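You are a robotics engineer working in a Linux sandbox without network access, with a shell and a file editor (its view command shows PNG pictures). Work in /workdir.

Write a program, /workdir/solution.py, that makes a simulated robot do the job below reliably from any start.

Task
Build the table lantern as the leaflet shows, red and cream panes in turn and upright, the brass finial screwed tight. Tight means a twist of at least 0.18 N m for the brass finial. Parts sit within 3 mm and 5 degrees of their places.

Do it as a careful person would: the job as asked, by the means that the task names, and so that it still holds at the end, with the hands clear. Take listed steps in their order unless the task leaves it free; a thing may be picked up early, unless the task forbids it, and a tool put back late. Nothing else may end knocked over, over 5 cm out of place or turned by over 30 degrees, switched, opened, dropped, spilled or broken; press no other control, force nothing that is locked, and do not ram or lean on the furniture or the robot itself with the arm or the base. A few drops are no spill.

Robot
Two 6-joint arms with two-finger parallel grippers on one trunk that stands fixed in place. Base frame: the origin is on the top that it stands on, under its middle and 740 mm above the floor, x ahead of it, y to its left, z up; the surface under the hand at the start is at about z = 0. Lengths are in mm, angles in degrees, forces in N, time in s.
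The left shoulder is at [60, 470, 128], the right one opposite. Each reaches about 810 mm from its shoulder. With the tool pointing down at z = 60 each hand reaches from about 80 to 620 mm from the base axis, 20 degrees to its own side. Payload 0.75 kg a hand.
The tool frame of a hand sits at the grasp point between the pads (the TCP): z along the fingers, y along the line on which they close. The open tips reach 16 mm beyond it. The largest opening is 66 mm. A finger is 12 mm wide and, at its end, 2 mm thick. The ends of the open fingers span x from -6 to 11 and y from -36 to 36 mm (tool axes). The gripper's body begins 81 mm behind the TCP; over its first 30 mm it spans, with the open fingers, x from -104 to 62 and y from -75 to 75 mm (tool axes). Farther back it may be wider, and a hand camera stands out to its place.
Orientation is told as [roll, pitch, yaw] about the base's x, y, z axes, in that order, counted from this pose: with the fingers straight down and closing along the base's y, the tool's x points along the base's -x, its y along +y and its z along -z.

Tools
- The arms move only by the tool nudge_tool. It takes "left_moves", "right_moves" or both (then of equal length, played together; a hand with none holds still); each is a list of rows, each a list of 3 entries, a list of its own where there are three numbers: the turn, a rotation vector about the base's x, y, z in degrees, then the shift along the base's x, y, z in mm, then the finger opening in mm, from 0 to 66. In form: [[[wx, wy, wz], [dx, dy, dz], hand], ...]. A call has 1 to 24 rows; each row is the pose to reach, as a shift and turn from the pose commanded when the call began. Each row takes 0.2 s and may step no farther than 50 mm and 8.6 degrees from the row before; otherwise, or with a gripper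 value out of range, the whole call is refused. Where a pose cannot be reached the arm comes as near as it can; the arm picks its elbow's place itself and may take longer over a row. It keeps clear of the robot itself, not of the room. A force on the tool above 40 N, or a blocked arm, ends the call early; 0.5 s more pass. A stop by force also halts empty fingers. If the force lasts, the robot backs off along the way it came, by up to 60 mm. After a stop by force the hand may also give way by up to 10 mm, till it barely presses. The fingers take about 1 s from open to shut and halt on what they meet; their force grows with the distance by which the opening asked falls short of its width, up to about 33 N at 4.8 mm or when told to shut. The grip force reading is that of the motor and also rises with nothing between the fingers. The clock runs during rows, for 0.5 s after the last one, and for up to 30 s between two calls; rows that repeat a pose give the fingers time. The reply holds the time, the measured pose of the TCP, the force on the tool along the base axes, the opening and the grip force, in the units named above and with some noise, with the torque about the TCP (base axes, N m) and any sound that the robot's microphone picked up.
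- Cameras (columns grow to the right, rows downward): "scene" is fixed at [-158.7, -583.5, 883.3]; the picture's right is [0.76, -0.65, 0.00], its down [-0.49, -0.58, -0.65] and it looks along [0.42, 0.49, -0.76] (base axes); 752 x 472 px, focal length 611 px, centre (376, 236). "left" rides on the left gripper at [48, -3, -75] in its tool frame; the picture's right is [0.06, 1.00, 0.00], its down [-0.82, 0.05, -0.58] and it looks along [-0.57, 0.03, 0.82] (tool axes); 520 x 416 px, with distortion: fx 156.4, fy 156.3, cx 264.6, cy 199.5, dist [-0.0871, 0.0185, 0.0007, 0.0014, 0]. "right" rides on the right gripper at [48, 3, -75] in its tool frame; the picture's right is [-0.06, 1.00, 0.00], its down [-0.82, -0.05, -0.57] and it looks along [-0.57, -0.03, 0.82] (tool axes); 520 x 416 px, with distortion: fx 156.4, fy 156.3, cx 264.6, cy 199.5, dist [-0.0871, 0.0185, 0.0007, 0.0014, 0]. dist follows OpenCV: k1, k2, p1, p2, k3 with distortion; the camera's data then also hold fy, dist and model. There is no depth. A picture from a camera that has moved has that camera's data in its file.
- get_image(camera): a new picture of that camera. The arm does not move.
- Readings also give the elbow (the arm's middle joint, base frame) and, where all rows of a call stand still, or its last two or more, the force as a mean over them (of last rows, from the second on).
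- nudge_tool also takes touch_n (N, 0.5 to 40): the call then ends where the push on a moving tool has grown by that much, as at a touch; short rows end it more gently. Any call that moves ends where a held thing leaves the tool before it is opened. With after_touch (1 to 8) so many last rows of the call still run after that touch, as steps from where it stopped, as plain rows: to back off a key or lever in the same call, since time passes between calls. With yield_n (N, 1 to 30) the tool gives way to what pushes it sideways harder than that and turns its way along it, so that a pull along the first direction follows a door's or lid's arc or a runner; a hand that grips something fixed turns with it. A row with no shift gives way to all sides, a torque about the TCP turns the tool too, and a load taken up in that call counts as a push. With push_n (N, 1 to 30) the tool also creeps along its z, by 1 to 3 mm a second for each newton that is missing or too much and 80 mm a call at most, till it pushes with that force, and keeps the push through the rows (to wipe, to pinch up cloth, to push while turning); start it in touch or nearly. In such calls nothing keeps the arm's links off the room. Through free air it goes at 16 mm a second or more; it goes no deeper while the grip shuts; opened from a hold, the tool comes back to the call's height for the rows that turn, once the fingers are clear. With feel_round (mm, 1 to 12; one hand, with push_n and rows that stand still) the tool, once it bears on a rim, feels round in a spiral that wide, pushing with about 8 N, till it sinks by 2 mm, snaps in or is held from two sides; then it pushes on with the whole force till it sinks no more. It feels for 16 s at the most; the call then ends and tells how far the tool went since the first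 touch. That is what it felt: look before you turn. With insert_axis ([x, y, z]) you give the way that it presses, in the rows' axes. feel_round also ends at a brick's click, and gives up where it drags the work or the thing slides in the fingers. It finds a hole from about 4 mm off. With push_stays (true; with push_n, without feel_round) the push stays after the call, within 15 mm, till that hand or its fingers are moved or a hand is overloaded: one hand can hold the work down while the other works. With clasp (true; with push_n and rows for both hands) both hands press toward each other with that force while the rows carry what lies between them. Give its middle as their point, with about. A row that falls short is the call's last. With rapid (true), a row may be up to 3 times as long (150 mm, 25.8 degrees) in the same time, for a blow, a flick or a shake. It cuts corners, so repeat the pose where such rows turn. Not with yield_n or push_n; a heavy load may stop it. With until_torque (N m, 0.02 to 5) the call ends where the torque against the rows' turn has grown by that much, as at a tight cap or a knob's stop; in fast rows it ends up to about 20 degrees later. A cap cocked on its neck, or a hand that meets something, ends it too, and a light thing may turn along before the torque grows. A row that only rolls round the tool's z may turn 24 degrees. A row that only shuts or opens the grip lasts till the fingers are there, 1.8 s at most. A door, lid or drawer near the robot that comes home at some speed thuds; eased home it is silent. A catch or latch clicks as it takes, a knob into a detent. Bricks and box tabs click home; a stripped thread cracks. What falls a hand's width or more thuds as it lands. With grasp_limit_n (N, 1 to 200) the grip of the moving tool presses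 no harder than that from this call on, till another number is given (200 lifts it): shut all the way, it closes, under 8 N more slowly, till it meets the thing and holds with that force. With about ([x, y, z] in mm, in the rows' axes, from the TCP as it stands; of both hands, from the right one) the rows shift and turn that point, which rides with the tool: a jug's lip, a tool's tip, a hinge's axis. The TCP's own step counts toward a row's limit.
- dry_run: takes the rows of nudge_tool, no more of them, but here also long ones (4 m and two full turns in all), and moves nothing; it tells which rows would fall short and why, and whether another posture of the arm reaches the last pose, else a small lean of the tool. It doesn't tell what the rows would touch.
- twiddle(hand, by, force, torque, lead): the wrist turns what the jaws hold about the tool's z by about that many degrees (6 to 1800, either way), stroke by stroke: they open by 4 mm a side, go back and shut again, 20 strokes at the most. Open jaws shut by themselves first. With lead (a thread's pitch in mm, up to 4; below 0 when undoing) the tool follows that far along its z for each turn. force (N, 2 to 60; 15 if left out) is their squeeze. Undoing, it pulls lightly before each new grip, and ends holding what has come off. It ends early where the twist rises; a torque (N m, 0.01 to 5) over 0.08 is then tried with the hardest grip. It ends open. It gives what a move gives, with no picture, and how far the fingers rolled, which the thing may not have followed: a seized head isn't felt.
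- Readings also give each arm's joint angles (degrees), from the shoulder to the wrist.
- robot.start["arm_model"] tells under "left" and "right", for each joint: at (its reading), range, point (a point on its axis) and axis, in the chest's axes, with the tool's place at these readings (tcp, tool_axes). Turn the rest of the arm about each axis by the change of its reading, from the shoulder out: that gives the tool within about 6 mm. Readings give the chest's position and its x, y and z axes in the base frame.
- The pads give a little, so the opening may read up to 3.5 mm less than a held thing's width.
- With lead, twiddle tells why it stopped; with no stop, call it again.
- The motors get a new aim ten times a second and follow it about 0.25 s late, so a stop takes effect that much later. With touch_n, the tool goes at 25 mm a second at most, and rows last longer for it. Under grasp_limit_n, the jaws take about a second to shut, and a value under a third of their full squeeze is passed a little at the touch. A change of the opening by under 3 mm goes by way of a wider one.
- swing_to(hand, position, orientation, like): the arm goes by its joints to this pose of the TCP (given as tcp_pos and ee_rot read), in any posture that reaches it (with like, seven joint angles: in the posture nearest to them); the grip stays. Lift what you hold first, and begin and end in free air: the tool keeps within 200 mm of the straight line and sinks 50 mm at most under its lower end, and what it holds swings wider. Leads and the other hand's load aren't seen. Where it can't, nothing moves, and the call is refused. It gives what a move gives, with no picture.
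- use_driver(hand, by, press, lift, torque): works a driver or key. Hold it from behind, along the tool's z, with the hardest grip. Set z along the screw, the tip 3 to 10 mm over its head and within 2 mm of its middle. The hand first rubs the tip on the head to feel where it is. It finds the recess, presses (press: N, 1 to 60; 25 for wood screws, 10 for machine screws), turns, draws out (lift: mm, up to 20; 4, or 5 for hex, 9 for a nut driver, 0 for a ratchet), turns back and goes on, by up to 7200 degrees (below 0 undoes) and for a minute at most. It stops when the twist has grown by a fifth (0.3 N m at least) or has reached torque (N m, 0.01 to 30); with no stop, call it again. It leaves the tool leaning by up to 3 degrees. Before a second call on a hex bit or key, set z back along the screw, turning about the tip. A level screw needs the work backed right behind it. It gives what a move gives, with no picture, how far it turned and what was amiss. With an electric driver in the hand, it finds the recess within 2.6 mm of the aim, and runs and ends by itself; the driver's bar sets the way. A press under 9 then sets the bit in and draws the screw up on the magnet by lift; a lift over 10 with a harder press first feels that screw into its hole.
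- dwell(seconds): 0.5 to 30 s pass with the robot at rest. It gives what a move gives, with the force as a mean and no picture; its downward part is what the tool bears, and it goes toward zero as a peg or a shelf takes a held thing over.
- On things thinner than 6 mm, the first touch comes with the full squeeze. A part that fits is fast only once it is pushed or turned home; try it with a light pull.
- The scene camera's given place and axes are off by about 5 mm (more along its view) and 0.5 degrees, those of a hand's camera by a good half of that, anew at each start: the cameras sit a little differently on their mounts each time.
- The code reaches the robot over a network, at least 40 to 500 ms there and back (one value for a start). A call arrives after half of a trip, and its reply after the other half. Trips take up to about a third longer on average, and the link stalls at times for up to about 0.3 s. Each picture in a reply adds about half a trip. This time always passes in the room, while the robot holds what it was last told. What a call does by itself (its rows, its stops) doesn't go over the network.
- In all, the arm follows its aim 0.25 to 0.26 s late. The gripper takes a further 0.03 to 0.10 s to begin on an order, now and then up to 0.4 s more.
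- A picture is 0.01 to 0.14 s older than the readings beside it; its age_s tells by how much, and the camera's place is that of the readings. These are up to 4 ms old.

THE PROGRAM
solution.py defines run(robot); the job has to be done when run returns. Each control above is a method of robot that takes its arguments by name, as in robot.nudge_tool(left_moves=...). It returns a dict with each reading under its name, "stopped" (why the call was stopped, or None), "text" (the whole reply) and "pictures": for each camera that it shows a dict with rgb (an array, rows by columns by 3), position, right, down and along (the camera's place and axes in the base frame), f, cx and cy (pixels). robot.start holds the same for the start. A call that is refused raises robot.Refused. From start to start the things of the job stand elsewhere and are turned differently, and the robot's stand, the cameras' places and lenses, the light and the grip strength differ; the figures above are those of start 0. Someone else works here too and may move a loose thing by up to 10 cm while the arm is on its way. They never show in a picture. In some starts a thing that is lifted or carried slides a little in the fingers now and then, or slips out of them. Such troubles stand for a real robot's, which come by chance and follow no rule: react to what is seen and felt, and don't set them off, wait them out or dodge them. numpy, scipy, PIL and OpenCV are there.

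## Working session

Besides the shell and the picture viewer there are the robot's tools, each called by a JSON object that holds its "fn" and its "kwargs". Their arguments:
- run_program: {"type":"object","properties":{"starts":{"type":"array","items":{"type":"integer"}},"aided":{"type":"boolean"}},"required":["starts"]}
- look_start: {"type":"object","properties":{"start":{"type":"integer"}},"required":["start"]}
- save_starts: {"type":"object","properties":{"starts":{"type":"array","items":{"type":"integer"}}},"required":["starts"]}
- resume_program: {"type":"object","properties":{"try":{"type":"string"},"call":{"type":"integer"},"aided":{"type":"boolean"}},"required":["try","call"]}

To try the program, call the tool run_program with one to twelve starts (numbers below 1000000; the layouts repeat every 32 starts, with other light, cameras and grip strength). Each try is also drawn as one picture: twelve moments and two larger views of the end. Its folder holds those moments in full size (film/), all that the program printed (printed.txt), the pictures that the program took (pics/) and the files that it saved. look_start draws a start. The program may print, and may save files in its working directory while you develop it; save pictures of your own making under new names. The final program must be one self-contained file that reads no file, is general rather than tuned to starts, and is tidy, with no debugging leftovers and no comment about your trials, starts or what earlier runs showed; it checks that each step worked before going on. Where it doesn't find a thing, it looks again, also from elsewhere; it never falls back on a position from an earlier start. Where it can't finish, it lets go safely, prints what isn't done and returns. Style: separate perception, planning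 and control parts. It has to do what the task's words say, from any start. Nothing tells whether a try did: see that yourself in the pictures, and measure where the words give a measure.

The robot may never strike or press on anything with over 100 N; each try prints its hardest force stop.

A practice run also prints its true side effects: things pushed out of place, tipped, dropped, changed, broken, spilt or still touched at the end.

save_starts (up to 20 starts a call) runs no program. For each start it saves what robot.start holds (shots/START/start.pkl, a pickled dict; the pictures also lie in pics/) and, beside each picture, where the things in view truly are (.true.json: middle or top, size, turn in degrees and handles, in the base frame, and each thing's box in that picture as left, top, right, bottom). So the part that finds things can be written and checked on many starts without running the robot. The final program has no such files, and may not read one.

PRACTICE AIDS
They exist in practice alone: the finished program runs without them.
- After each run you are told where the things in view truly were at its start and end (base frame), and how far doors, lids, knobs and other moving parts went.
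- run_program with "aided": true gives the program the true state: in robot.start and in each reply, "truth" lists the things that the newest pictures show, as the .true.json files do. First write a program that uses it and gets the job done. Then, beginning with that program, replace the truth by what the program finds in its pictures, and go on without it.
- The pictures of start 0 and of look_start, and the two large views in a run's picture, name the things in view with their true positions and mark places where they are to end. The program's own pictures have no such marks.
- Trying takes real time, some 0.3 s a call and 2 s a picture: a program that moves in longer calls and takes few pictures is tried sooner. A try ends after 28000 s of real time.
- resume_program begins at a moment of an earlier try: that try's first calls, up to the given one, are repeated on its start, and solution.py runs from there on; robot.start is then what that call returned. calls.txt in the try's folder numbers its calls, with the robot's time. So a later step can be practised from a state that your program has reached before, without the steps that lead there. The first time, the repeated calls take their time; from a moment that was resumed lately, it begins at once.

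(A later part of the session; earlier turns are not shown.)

View /workdir/v/a.png

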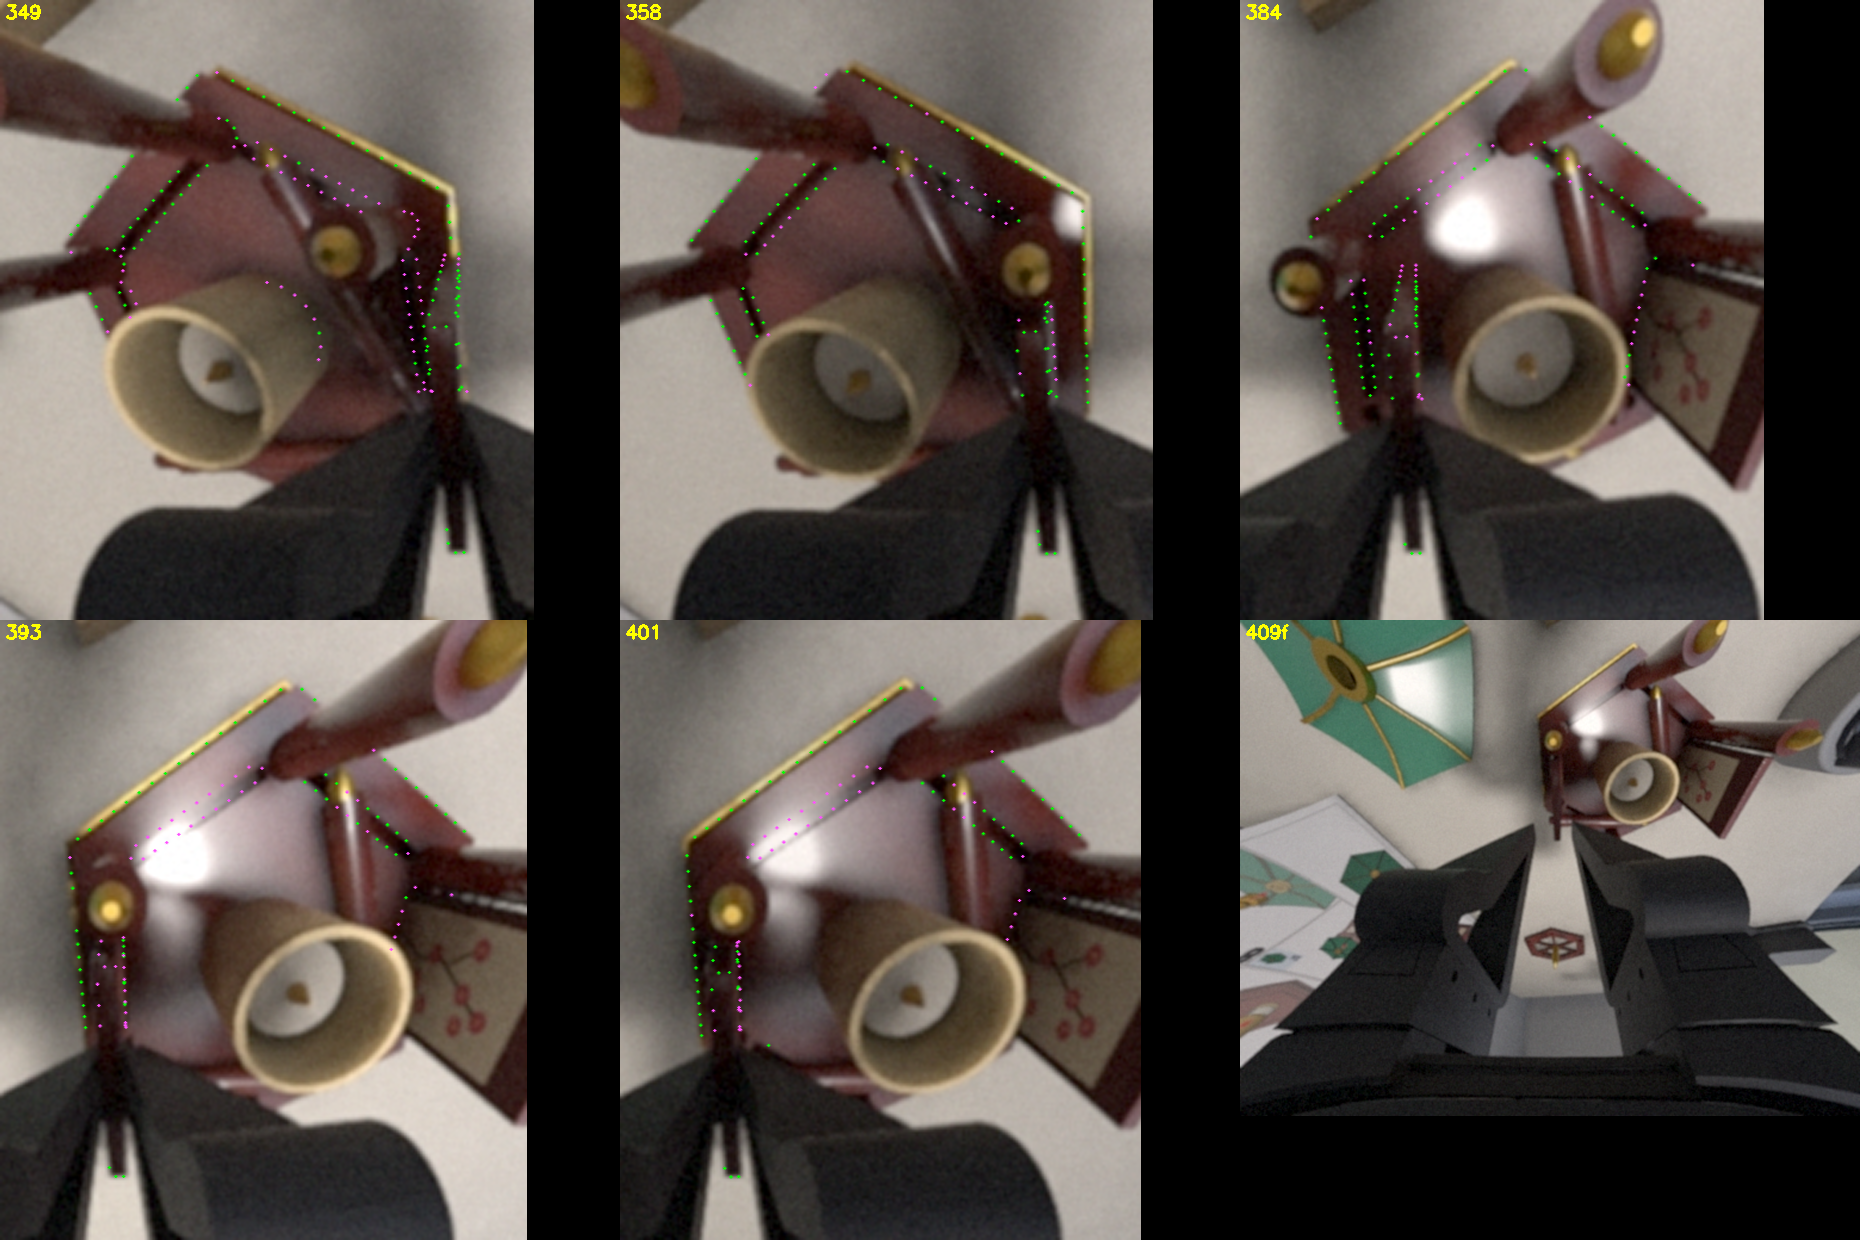

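```bash
cd /workdir && ls src dev && wc -l src/* && cat src/00_head.py src/10_geometry.py src/15_chain.py src/20_shapes.py
```

```text
dev:
bases.pkl
build.py
cal1.pkl
cal1.py
cal2.pkl
cal2.py
cal3.py
cal4.py
cal5.py
cal6.py
ex10.py
ex11.py
ex12.py
ex8.py
ex9.py
exbase.py
exlib.py
fing.pkl
fing.py
geo.py
geo2.py
harness.py
j10.py
j2.py
j3.py
j4.py
j5.py
j6.py
j7.py
j8.py
j9.py
joints.py
kin.py
lay.pkl
lay.py
lib.py
map.py
mont.py
plot.py
show.py
simplan.py
t.py
t1.py
t2.py
t3.py
t4.py
t5.py

src:
00_head.py
10_geometry.py
15_chain.py
20_shapes.py
25_parts.py
27_hand.py
30_fit.py
35_calibration.py
45_bench.py
50_plan.py
60_arm.py
70_hands.py
80_job.py
   14 src/00_head.py
   94 src/10_geometry.py
   44 src/15_chain.py
   93 src/20_shapes.py
  132 src/25_parts.py
   31 src/27_hand.py
  202 src/30_fit.py
   73 src/35_calibration.py
   69 src/45_bench.py
  209 src/50_plan.py
  144 src/60_arm.py
  125 src/70_hands.py
   71 src/80_job.py
 1301 total
"""Builds the table lantern: candle, shade, six posts, six panes, crown frame, roof and finial.

Lengths are in mm and angles in degrees. A pose is a 4 x 4 matrix.
"""
import functools
import itertools
from dataclasses import dataclass

import cv2
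import numpy as np
from scipy import ndimage
from scipy.optimize import lsq_linear

cv2.setNumThreads(1)
# ======================================================================================
# Geometry
# ======================================================================================

X, Y, Z = np.eye(3)
FINGERS_DOWN = np.diag([-1.0, 1.0, -1.0, 1.0])
norm = np.linalg.norm


def unit(v):
    v = np.asarray(v, float)
    return v / np.maximum(norm(v, axis=-1, keepdims=True), 1e-12)


def wrap(angle, period=360.0):
    return (angle + period / 2) % period - period / 2


def heading(v):
    return float(np.degrees(np.arctan2(v[1], v[0])))


def polar(radius, angle, z=0.0):
    return np.array([radius * np.cos(np.radians(angle)), radius * np.sin(np.radians(angle)), z])


def rotation(vector):
    return cv2.Rodrigues(np.radians(np.asarray(vector, float)))[0]


def rotation_vector(matrix):
    return np.degrees(cv2.Rodrigues(np.ascontiguousarray(matrix[:3, :3]))[0].ravel())


def pose(position=(0, 0, 0), turn=(0, 0, 0)):
    matrix = np.eye(4)
    matrix[:3, :3] = rotation(turn)
    matrix[:3, 3] = position
    return matrix


def level(position=(0, 0, 0), yaw=0.0):
    return pose(position, (0, 0, yaw))


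def raised(frame, height):
    return level((0, 0, height)) @ frame


def inverse(frame):
    matrix = np.eye(4)
    matrix[:3, :3] = frame[:3, :3].T
    matrix[:3, 3] = -frame[:3, :3].T @ frame[:3, 3]
    return matrix


def carry(frame, points):
    return np.asarray(points, float) @ frame[:3, :3].T + frame[:3, 3]


def nudged(frame, step):
    """The frame turned about its own origin by step[:3] and shifted by step[3:], in the outer axes."""
    matrix = frame.copy()
    matrix[:3, :3] = rotation(step[:3]) @ frame[:3, :3]
    matrix[:3, 3] += step[3:]
    return matrix


def step_between(start, end):
    """The step for which nudged(start, step) is end."""
    return np.r_[rotation_vector(end[:3, :3] @ start[:3, :3].T), end[:3, 3] - start[:3, 3]]


def yaw_of(frame):
    return heading(frame[:3, 0])


def tilt_of(frame):
    return float(np.degrees(np.arccos(np.clip(frame[2, 2], -1, 1))))


def turn_onto(a, b):
    """The smallest rotation vector that takes direction a to direction b."""
    axis = np.cross(a, b)
    return unit(axis) * np.degrees(np.arctan2(norm(axis), np.dot(a, b)))


def upright(frame, z=0.0):
    return level((*frame[:2, 3], z), yaw_of(frame))


def pointing(position, yaw, tilt=0.0):
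    """A tool pose with the fingers down, then tilted to point along yaw."""
    return level(position, yaw) @ pose(turn=-tilt * Y) @ FINGERS_DOWN


class Chain:
    """The kinematics of one arm: waist, shoulder, elbow, forearm roll, wrist pitch and tool roll."""

    JOINTS = [0, 1, 3, 4, 5, 6]

    def __init__(self, start, hand):
        model = start["arm_model"][hand]
        shoulder, elbow, wrist = np.array(model["point"])[[1, 3, 5]]
        self.shoulder = shoulder + start["chest position"]
        self.upper, self.fore, self.hand = norm(elbow - shoulder), norm(wrist - elbow), norm(model["tcp"] - wrist)
        outward = (elbow - shoulder) @ polar(1, heading(wrist - shoulder))
        self.crook = heading([elbow[2] - shoulder[2], outward]) - model["at"][1]
        self.limits = np.array(model["range"])[self.JOINTS]

    def forward(self, joints):
        waist = rotation(-joints[0] * Z)
        forearm = waist @ rotation((joints[1] + joints[2]) * Y)
        tool = np.eye(4)
        tool[:3, :3] = forearm @ rotation(-joints[3] * Z) @ rotation(joints[4] * Y) @ rotation(-joints[5] * Z)
        elbow = self.shoulder + self.upper * waist @ rotation((joints[1] + self.crook) * Y)[:, 2]
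        tool[:3, 3] = elbow + self.fore * forearm[:, 2] + self.hand * tool[:3, 2]
        return tool

    def solve(self, tool):
        """The joint angles, elbow up, for this pose; the arm is stretched toward a pose out of reach."""
        wrist = tool[:3, 3] - self.hand * tool[:3, 2] - self.shoulder
        a, b = self.upper, self.fore
        span = np.clip(norm(wrist), abs(a - b) + 1, a + b)
        lift, bend = np.degrees(np.arccos(np.clip([(a * a + span * span - b * b) / (2 * a * span),
                                                   (span * span - a * a - b * b) / (2 * a * b)], -1, 1)))
        waist = -heading(wrist)
        shoulder = heading([wrist[2], norm(wrist[:2])]) - lift - self.crook
        elbow = bend + self.crook
        rest = (rotation(-waist * Z) @ rotation((shoulder + elbow) * Y)).T @ tool[:3, :3]
        return np.array([waist, shoulder, elbow, -heading(rest[:, 2]), tilt_of(rest),
                         -heading([-rest[2, 0], rest[2, 1]])])

    def slopes(self, joints, point):
        """How a point that rides with the tool turns and shifts for one degree of each joint."""
        here = self.forward(joints) @ level(point)
        return np.column_stack([step_between(here, self.forward(joints + 0.1 * e) @ level(point)) / 0.1
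                                for e in np.eye(6)])
# ======================================================================================
# Perception: models of the parts
# ======================================================================================

FACES = 14


def hexagon(radius, z):
    return np.array([polar(radius, a, z) for a in range(0, 360, 60)])


def rectangle(length, width, z):
    return np.array([(sx * length / 2, sy * width / 2, z) for sx, sy in ((1, 1), (-1, 1), (-1, -1), (1, -1))])


class Shape:
    """A part as a camera sees it: samples along its edges, and convex solids that hide them.

    A sample is a point, its tangent and a shade. Seen from above, outlines run anticlockwise;
    the shade is 1 where the inside is the darker side, -1 where it is the lighter, 0 for either.
    """

    def __init__(self):
        self.fixed = np.zeros((0, 7))
        self.girths = np.zeros((0, 4))
        self.solids = np.zeros((0, FACES, 4))
        self.skin = np.zeros((0, 3))

    def _add(self, points, tangents, shade):
        self.fixed = np.vstack([self.fixed, np.c_[points, tangents, np.full(len(points), shade)]])
        return self

    def line(self, a, b, count, shade=0):
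        a, b = np.asarray(a, float), np.asarray(b, float)
        share = (np.arange(count)[:, None] + 0.75) / (count + 0.5)
        return self._add(a + share * (b - a), np.tile(unit(b - a), (count, 1)), shade)

    def outline(self, corners, counts, shade=0):
        for a, b, count in zip(corners, np.roll(corners, -1, 0), np.resize(counts, len(corners))):
            self.line(a, b, count, shade)
        return self

    def circle(self, centre, radius, count, shade=0):
        spokes = np.array([polar(1, a) for a in np.arange(count) * 360 / count])
        return self._add(centre + radius * spokes, np.cross(Z, spokes), shade)

    def flank(self, low, high, count, shade=0):
        """The outline of a cone round the z axis between two (radius, z) pairs."""
        share = (np.arange(count)[:, None] + 0.75) / (count + 0.5)
        rings = np.array(low) + share * np.subtract(high, low)
        slope = (high[0] - low[0]) / (high[1] - low[1])
        self.girths = np.vstack([self.girths, np.c_[rings, np.full(count, slope), np.full(count, shade)]])
        return self

    def prism(self, corners, bottom, inset=0.3):
        """A solid that reaches from a level convex outline down to z = bottom."""
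        normals = unit(np.cross(np.roll(corners, -1, 0) - corners, Z))
        planes = np.vstack([np.c_[normals, (normals * corners).sum(1)], [*Z, corners[0][2]], [*-Z, -bottom]])
        planes[:, 3] -= inset
        self.solids = np.concatenate([self.solids, np.resize(planes, (1, FACES, 4))])
        rim = np.vstack([np.linspace(a, b, 1 + int(norm(b - a) / 14), endpoint=False)
                         for a, b in zip(corners, np.roll(corners, -1, 0))])
        heights = np.linspace(bottom, corners[0][2], 2 + int((corners[0][2] - bottom) / 40))
        self.skin = np.vstack([self.skin, *(rim * (1, 1, 0) + z * Z for z in heights)])
        return self

    def drum(self, radius, bottom, top):
        return self.prism(np.array([polar(radius, a, top) for a in range(0, 360, 30)]), bottom)

    def samples(self, eye):
        """All samples for a camera at this place in the part's own frame."""
        if not len(self.girths):
            return self.fixed
        radius, z, slope, shade = self.girths.T
        cosine = (radius + slope * (eye[2] - z)) / max(np.hypot(eye[0], eye[1]), 1e-6)
        found = [self.fixed]
        for side in (1, -1):
            angle = np.arctan2(eye[1], eye[0]) + side * np.arccos(np.clip(cosine, -1, 1))
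            c, s = np.cos(angle), np.sin(angle)
            tangents = side * unit(np.c_[slope * c, slope * s, np.ones_like(c)])
            found.append(np.c_[radius * c, radius * s, z, tangents, shade][np.abs(cosine) < 0.95])
        return np.vstack(found)

    def hides(self, eye, points):
        """Which of the points lie behind the solids, all in the part's own frame."""
        if not len(self.solids):
            return np.zeros(len(points), bool)
        room = (self.solids[..., 3] - self.solids[..., :3] @ eye)[..., None]
        rate = self.solids[..., :3] @ (points - eye).T + 1e-9
        crossing = room / rate
        enter = np.where(rate < 0, crossing, 0).max(1)
        leave = np.where(rate > 0, crossing, 1).min(1)
        return (np.maximum(enter, 0) < np.minimum(leave, 1)).any(0)
```

```bash
cd /workdir && cat src/25_parts.py src/27_hand.py src/30_fit.py
```

```text
WIDE_OPEN = 66.0
DECK = 24.0
RACK_TOP = 20.0
SOCKET = 14.0
POST_CIRCLE = 70.0
POST_SHOULDER = 104.5


def hole_frame(index):
    return level(polar(POST_CIRCLE, 60 * index, DECK))


def slot_frame(index):
    return level(polar(POST_CIRCLE * np.sqrt(0.75), 60 * index + 30, DECK), 60 * index + 120)


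def base_shape():
    shape = Shape().outline(hexagon(88.9, DECK), 16).prism(hexagon(88.9, DECK), 0).prism(hexagon(93.5, 8), 0)
    shape.outline(hexagon(93.6, 8.9), 7).outline(hexagon(91.25, 11.6), 7, 1)
    for index in range(6):
        shape.circle(hole_frame(index)[:3, 3], 4.8, 10, 1)
        shape.outline(carry(slot_frame(index), rectangle(54, 5.4, 0)), [10, 1], 1)
    return shape.circle((DECK + 8) * Z, 21.7, 24).circle((DECK + 8) * Z, 18.7, 24)


def candle_shape():
    shape = Shape().circle(38 * Z, 18, 30).circle(0 * Z, 18, 24).flank((18, 0), (18, 38), 8).drum(18, 0, 38)
    return shape.flank((2, 39), (3.8, 44), 2).circle(44 * Z, 3.8, 10).flank((3.8, 44), (0.3, 56), 4).drum(1, 38, 56)


def shade_shape():
    shape = Shape().circle(66 * Z, 26, 36).circle(66 * Z, 23.5, 30).circle(0 * Z, 26, 24)
    return shape.flank((26, 0), (26, 66), 10).drum(26, 0, 66)


def post_shape():
    shape = Shape().flank((7.2, SOCKET), (7.2, POST_SHOULDER), 10).drum(7.3, SOCKET, POST_SHOULDER)
    shape.circle(POST_SHOULDER * Z, 7.2, 20).circle(SOCKET * Z, 7.2, 18).circle(POST_SHOULDER * Z, 4.1, 12)
    return shape.flank((4.1, POST_SHOULDER), (4.1, 109), 2).flank((4.1, 109), (1.2, 114), 2).drum(3.2, 0, 112)


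def pane_shape():
    shape = Shape().outline(rectangle(52.5, 5, 104), [12, 2]).prism(rectangle(52.5, 5, 104), 0)
    for corner in rectangle(52.5, 5, 0):
        shape.line(corner, corner + 104 * Z, 8)
    for corner in rectangle(44, 5, 0):
        shape.line(corner + 20 * Z, corner + 88 * Z, 6).line(corner + 88 * Z, corner * Y + 88 * Z, 4)
    return shape


def crown_shape():
    shape = Shape().outline(hexagon(82.4, 10), 10).outline(hexagon(82.4, 0), 8).outline(hexagon(57.8, 10), 6)
    for angle in range(0, 360, 60):
        shape.circle(polar(POST_CIRCLE, angle, 10), 4.2, 10)
    shape.flank((8, 12), (8, 46), 6).circle(46 * Z, 8, 14).circle(10 * Z, 8, 12).flank((2.8, 47), (2.8, 56), 3)
    return shape.prism(hexagon(82.4, 10), 0).drum(8, 10, 46).drum(2.8, 46, 58)


def roof_shape():
    shape = Shape().outline(hexagon(99, 9), 14).circle(42 * Z, 15, 20).circle(42 * Z, 8.5, 14).circle(33 * Z, 15, 16)
    for angle in range(0, 360, 60):
        for side in (1.3, -1.3):
            eave, knee, top = carry(level(yaw=angle), [(99, side, 10.3), (60, side, 16.6), (15.5, side, 35.2)])
            shape.line(eave, knee, 4).line(knee, top, 4)
    return shape.prism(hexagon(99, 9), 0).prism(hexagon(57, 15), 0).prism(hexagon(34, 24), 0).drum(15, 33, 42)


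def finial_shape():
    shape = Shape().circle(14.3 * Z, 13, 24).circle(0 * Z, 13, 24).circle(26.3 * Z, 8.5, 14)
    shape.flank((13, 0), (13, 14.3), 3).flank((13, 14.3), (6, 21), 3).flank((6, 23), (8.5, 26.3), 2)
    shape.flank((8.5, 26.3), (6, 32), 2).flank((6, 32), (0.5, 37), 3)
    return shape.drum(13, 0, 14.3).drum(7, 21, 30).drum(1, 30, 37)


def rack_shape(length, width):
    top = rectangle(length, width, RACK_TOP)
    return Shape().outline(top, 12).outline(rectangle(length, width, 0), 8).prism(top, 0)


@dataclass(eq=False)
class Kind:
    """A sort of thing and how it is handled."""

    name: str
    shape: Shape
    radius: float
    height: float
    period: float  # It looks the same after a turn by this angle.
    grip_height: float = 0
    grip_width: float = 0
    pad: tuple = (4, 0, 6)  # The point of the tool that goes to the grip height on the thing's axis.
    opening: float = WIDE_OPEN
    weight: float = 0  # In N.
    seats: tuple = ()


def rack_seats(columns, rows):
    return tuple(level((x, y, RACK_TOP - SOCKET)) for x in columns for y in rows)


ROUND = 15
FINGERTIP = (4.5, 0, 11)
BASE = Kind("base", base_shape(), 94, 32, 60, 29.5, 43.5, FINGERTIP, weight=3.4)
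CANDLE = Kind("candle", candle_shape(), 18, 56, ROUND, 27, 36, opening=56, weight=0.3)
SHADE = Kind("shade", shade_shape(), 26, 66, ROUND, 55, 52, weight=0.3)
POST = Kind("post", post_shape(), 7.5, 114, ROUND, 93, 14.5, opening=30)
PANE = Kind("pane", pane_shape(), 27, 104, 180, 95, 5, opening=20)
CROWN = Kind("crown frame", crown_shape(), 83, 58, 60, 33, 16, opening=36, weight=1.0)
ROOF = Kind("roof", roof_shape(), 99, 42, 60, 38.5, 30, FINGERTIP, opening=48, weight=1.0)
FINIAL = Kind("finial", finial_shape(), 13, 37, ROUND, 7.5, 26, (0, 0, 11), opening=46, weight=0.4)
POST_RACK = Kind("post rack", rack_shape(130, 90), 79, RACK_TOP, 180, seats=rack_seats((-45, 0, 45), (-25, 25)))
PANE_RACK = Kind("pane rack", rack_shape(145, 145), 103, RACK_TOP, 180, seats=rack_seats((-35, 35), (-52, 0, 52)))
PANE_COLOURS = ("red", "cream")
# The small things, with the room that each needs beside the base in order to be picked up when its turn comes.
SMALL = {CANDLE: 15, SHADE: 15, FINIAL: 75}

# Where the parts belong, in the base's frame.
SEATS = {CANDLE: [level(DECK * Z)], SHADE: [level(DECK * Z)],
         POST: [raised(hole_frame(index), -SOCKET) for index in range(6)],
         PANE: [raised(slot_frame(index), -SOCKET) for index in range(6)],
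         CROWN: [level(114.5 * Z)], ROOF: [level(120 * Z)], FINIAL: [level(162 * Z)]}


class Thing:
    """One thing on the table, or seated in another."""

    def __init__(self, kind, seat, holder=None):
        self.kind, self.seat, self.holder, self.colour = kind, seat, holder, None

    @property
    def frame(self):
        return self.seat if self.holder is None else self.holder.frame @ self.seat
# Edges of one finger in the tool frame, with y counted outward from its pad: front, tip, back, window.
FINGER_EDGES = np.array([[(9.27, 3.38, 12.21), (19.82, 26.44, -40.84)], [(9.17, -0.1, 15.0), (1.48, -0.1, 15.21)],
                         [(-2.84, 0.45, 10.21), (-26.44, 6.97, -54.81)], [(8.18, 4.53, -30.59), (11.16, 6.39, -46.7)],
                         [(18.54, 7.44, -56.24), (5.98, 7.27, -56.32)]])


def finger_edges(width, side):
    return (FINGER_EDGES + width / 2 * Y) * (1, side, 1)


def fingers_shape(width):
    shape = Shape()
    for a, b in np.vstack([finger_edges(width, 1), finger_edges(width, -1)]):
        shape.line(a, b, 14)
    return shape


@functools.cache
def hand_skin(opening):
    """Points on the gripper in the tool frame, each with the room that it needs round it."""
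    points = []
    for z in range(15, -70, -6):
        back, front = max(1.5 - 0.8 * (15 - z), -3 - 0.36 * (10 - z)), 9.2 + 0.2 * (15 - z)
        for y in (opening / 2, opening / 2 + 2 + 0.43 * min(15 - z, 58)):
            across = np.linspace(back, front, 2 + int((front - back) / 10))
            points += [(x, side * y, z, 0.06 * (15 - z)) for x in across for side in (1, -1)]
    for low, high in (((-104, -75, -111), (62, 75, -81)), ((-125, -40, -160), (45, 40, -95)),
                      ((30, -24, -110), (80, 24, -64))):
        axes = [np.linspace(a, b, 2 + int((b - a) / step)) for a, b, step in zip(low, high, (17, 17, 35))]
        points += [(x, y, z, 8) for x in axes[0] for y in axes[1] for z in axes[2]]
    return np.array(points, float)
# ======================================================================================
# Perception: pictures and the fitting of models to their edges
# ======================================================================================

class View:
    """One picture, with its camera's lens and pose. 'clear' marks the pixels that the robot doesn't cover."""

    def __init__(self, picture):
        self.rgb = np.asarray(picture["rgb"], np.float32)
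        self.smooth = cv2.GaussianBlur(self.rgb, (0, 0), 0.6)
        self.focal = np.array([picture["f"], picture.get("fy", picture["f"])], float)
        self.centre = np.array([picture["cx"], picture["cy"]], float)
        self.dist = np.array(picture.get("dist", np.zeros(5)), float)
        u, _, vt = np.linalg.svd(np.column_stack([picture["right"], picture["down"], picture["along"]]))
        self.pose = level(picture["position"])
        self.pose[:3, :3] = u @ vt
        self.clear = np.zeros(self.rgb.shape[:2], bool)
        self.clear[3:-3, 3:-3] = True

    def project(self, points):
        """Pixels of points given in the camera's frame."""
        depth = np.maximum(points[..., 2], 0.25 * np.hypot(points[..., 0], points[..., 1]) + 1e-6)
        x, y = points[..., 0] / depth, points[..., 1] / depth
        k1, k2, p1, p2, k3 = self.dist
        r2 = x * x + y * y
        gain = 1 + r2 * (k1 + r2 * (k2 + r2 * k3))
        u = x * gain + 2 * p1 * x * y + p2 * (r2 + 2 * x * x)
        v = y * gain + 2 * p2 * x * y + p1 * (r2 + 2 * y * y)
        return np.stack([u, v], -1) * self.focal + self.centre

    def rays(self, pixels):
        """Directions in the camera's frame through these pixels."""
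        flat = ((np.asarray(pixels, float) - self.centre) / self.focal).reshape(-1, 1, 2)
        ideal = cv2.undistortPointsIter(flat, np.eye(3), self.dist, None, None, (cv2.TERM_CRITERIA_COUNT, 30, 0))
        return unit(np.c_[ideal[:, 0], np.ones(len(ideal))])

    def shows(self, pixels):
        rows = np.clip(np.rint(pixels[..., 1]), 0, self.clear.shape[0] - 1).astype(int)
        columns = np.clip(np.rint(pixels[..., 0]), 0, self.clear.shape[1] - 1).astype(int)
        return self.clear[rows, columns]

    def colours(self, pixels, image=None):
        """The smoothed picture, or another image of its size, at a 2-d array of pixels."""
        return cv2.remap(self.smooth if image is None else image, pixels.astype(np.float32), None,
                         cv2.INTER_LINEAR, borderMode=cv2.BORDER_REPLICATE)


class Edges:
    """The visible edge samples of some (shape, pose in the camera's frame) pairs."""

    def __init__(self, view, bodies, screens=()):
        self.view = view
        rows, owners = [], []
        for index, (shape, frame) in enumerate(bodies):
            own = shape.samples(inverse(frame)[:3, 3])
            rows.append(np.c_[own[:, :3], carry(frame, own[:, :3]), own[:, 3:6] @ frame[:3, :3].T, own[:, 6]])
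            owners.append(np.full(len(own), index))
        rows, owners = np.vstack(rows), np.concatenate(owners)
        pixels = view.project(rows[:, 3:6])
        keep = view.shows(pixels) & (rows[:, 5] > 5)
        for shape, frame in [*bodies, *screens]:
            back = inverse(frame)
            keep[keep] = ~shape.hides(back[:3, 3], carry(back, rows[keep, 3:6]))
        rows = rows[keep]
        self.kept, self.owners, self.pixels = keep, owners[keep], pixels[keep]
        self.local, self.points, self.shades = rows[:, :3], rows[:, 3:6], rows[:, 9]
        self.tangents = unit(view.project(rows[:, 3:6] + 0.1 * rows[:, 6:9]) - self.pixels)
        self.normals = np.c_[-self.tangents[:, 1], self.tangents[:, 0]]

    def __len__(self):
        return len(self.pixels)

    def moved(self, bodies):
        """How far each sample goes along its normal when the bodies take these poses."""
        frames = np.array([frame for _, frame in bodies])[self.owners]
        points = np.einsum("nij,nj->ni", frames[:, :3, :3], self.local) + frames[:, :3, 3]
        return ((self.view.project(points) - self.pixels) * self.normals).sum(1)

    def search(self, reach):
        """For each sample, the distance to the likeliest edge along its normal and that edge's clarity (0 to 1)."""
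        offsets = np.arange(-reach - 1.5, reach + 1.6, 0.5)
        track = self.pixels[:, None] + offsets[None, :, None] * self.normals[:, None]
        profile = sum(self.view.colours(track + k * self.tangents[:, None]) for k in (-1, 0, 1)) / 3
        change = profile[:, 2:] - profile[:, :-2]
        size = norm(change, axis=2)
        contrast = size / (2.5 + 0.05 * profile[:, 1:-1].mean(2))
        contrast[change.sum(2) * self.shades[:, None] < 0] = 0
        before, middle, after = size[:, :-2], size[:, 1:-1], size[:, 2:]
        squared = contrast[:, 1:-1] ** 2
        clarity = np.where((middle >= before) & (middle > after) & (squared > 0.5), squared / (squared + 4), 0)
        offsets = offsets[2:-2]
        best = (clarity * np.exp(-(offsets / reach) ** 2)).argmax(1)
        at = np.arange(len(best)), best
        curve = np.minimum(before[at] - 2 * middle[at] + after[at], -1e-6)
        return offsets[best] + np.clip(0.25 * (before[at] - after[at]) / curve, -0.25, 0.25), clarity[at]


class Fit:
    """Fits place(x), a list of (shape, pose in the camera's frame), to the picture's edges.

    x is expected near zero, with the given spread (standard deviations, or a covariance).
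    """

    EDGE_NOISE = 1.0

    def __init__(self, view, place, spread, start=None, screens=(), reaches=(5, 3, 2, 1.5)):
        spread = np.asarray(spread, float)
        prior = np.diag(spread ** -2.0) if spread.ndim == 1 else np.linalg.inv(spread)
        self.x = np.zeros(len(spread)) if start is None else np.array(start, float)
        self.information = np.zeros_like(prior)
        for reach in reaches:
            edges = Edges(view, place(self.x), screens)
            if len(edges) < 6:
                break
            self._improve(edges, place, prior, reach)
        self.bodies = place(self.x)
        self.edges = Edges(view, self.bodies, screens)
        self.support = np.zeros(0)
        if len(self.edges):
            gap, clarity = self.edges.search(2)
            self.support = clarity * np.exp(-(gap / 1.2) ** 2)
        self.total = float(self.support.sum())
        self.quality = self.total / max(len(self.support), 12)
        self.surprise = float(self.x @ prior @ self.x)
        self.covariance = np.linalg.inv(self.information + prior)

    def _improve(self, edges, place, prior, reach):
        gap, clarity = edges.search(reach)
        slopes = np.column_stack([edges.moved(place(self.x + 0.02 * e)) / 0.02 for e in np.eye(len(self.x))])
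        step = np.zeros(len(self.x))
        for scale in np.geomspace(reach, max(0.25 * reach, 0.6), 5):
            weight = clarity / (1 + ((gap - slopes @ step) / scale) ** 2) ** 1.5 / self.EDGE_NOISE ** 2
            self.information = slopes.T @ (slopes * weight[:, None])
            step = np.linalg.solve(self.information + prior, slopes.T @ (weight * gap) - prior @ self.x)
        self.x = self.x + step

    def quality_of(self, index):
        own = self.support[self.edges.owners == index]
        return float(own.sum() / max(len(own), 8))


@functools.lru_cache(maxsize=2)
def edge_maps(view):
    """Edge clarity for eight directions of the normal, spread out a little."""
    gx = cv2.Sobel(view.smooth, cv2.CV_32F, 1, 0, scale=0.125)
    gy = cv2.Sobel(view.smooth, cv2.CV_32F, 0, 1, scale=0.125)
    xx, yy, xy = (gx * gx).sum(2), (gy * gy).sum(2), (gx * gy).sum(2)
    squared = (xx + yy) / (2.5 + 0.05 * view.smooth.mean(2)) ** 2
    maps = []
    for angle in np.arange(8) * np.pi / 8:
        c, s = float(np.cos(angle)), float(np.sin(angle))
        share = (c * c * xx + 2 * c * s * xy + s * s * yy) / (xx + yy + 1e-6)
        maps.append(cv2.GaussianBlur(squared / (squared + 8) * (share * share) ** 2, (0, 0), 1.5) * view.clear)
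    return np.array(maps)


def best_shift(maps, edges, span):
    """The shift in pixels, up to span, that lays most samples on edges of their direction, and the mean score."""
    if len(edges) < 6:
        return np.zeros(2), 0.0
    direction = np.rint(np.arctan2(edges.normals[:, 1], edges.normals[:, 0]) * 8 / np.pi).astype(int) % 8
    score = np.zeros((2 * span + 1, 2 * span + 1), np.float32)
    for d, (u, v) in zip(direction, np.rint(edges.pixels).astype(int)):
        top, left = max(span - v, 0), max(span - u, 0)
        window = maps[d, v - span + top:v + span + 1, u - span + left:u + span + 1]
        score[top:top + window.shape[0], left:left + window.shape[1]] += window
    row, column = np.unravel_index(score.argmax(), score.shape)
    return np.array([column - span, row - span], float), float(score.max() / max(len(edges), 20))


def placed(group, frame):
    return [(shape, frame @ seat) for shape, seat in group]


def fit_group(view, group, frame, spread, screens=(), reaches=(5, 3, 2, 1.5), start=None):
    """The Fit of (shape, seat) pairs that move together about a frame, with that frame as it is found.

    Frames are in the base's axes here, and spread is about the frame's own.
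    """
    back = inverse(view.pose)
    fit = Fit(view, lambda x: placed(group, back @ frame @ pose(x[3:], x[:3])), spread, start,
              placed(screens, back), reaches)
    fit.frame = frame @ pose(fit.x[3:], fit.x[:3])
    return fit


def seek(view, group, guesses, spread, span, screens=(), keep=3):
    """The best fit_group within span pixels of any of some rough frames."""
    maps, back = edge_maps(view), inverse(view.pose)
    ranked = []
    for guess in guesses:
        edges = Edges(view, placed(group, back @ guess), placed(screens, back))
        shift, score = best_shift(maps, edges, span)
        if score > 0:
            middle = edges.points.mean(0)
            ray = view.pose[:3, :3] @ view.rays([view.project(middle) + shift])[0]
            before = view.pose[:3, :3] @ middle
            guess = level(ray * before[2] / min(ray[2], -0.1) - before) @ guess
        ranked.append((score, guess))
    ranked.sort(key=lambda entry: -entry[0])
    return max((fit_group(view, group, guess, spread, screens, (5, 4, 3, 2, 1.5)) for _, guess in ranked[:keep]),
               key=lambda fit: fit.quality)
```

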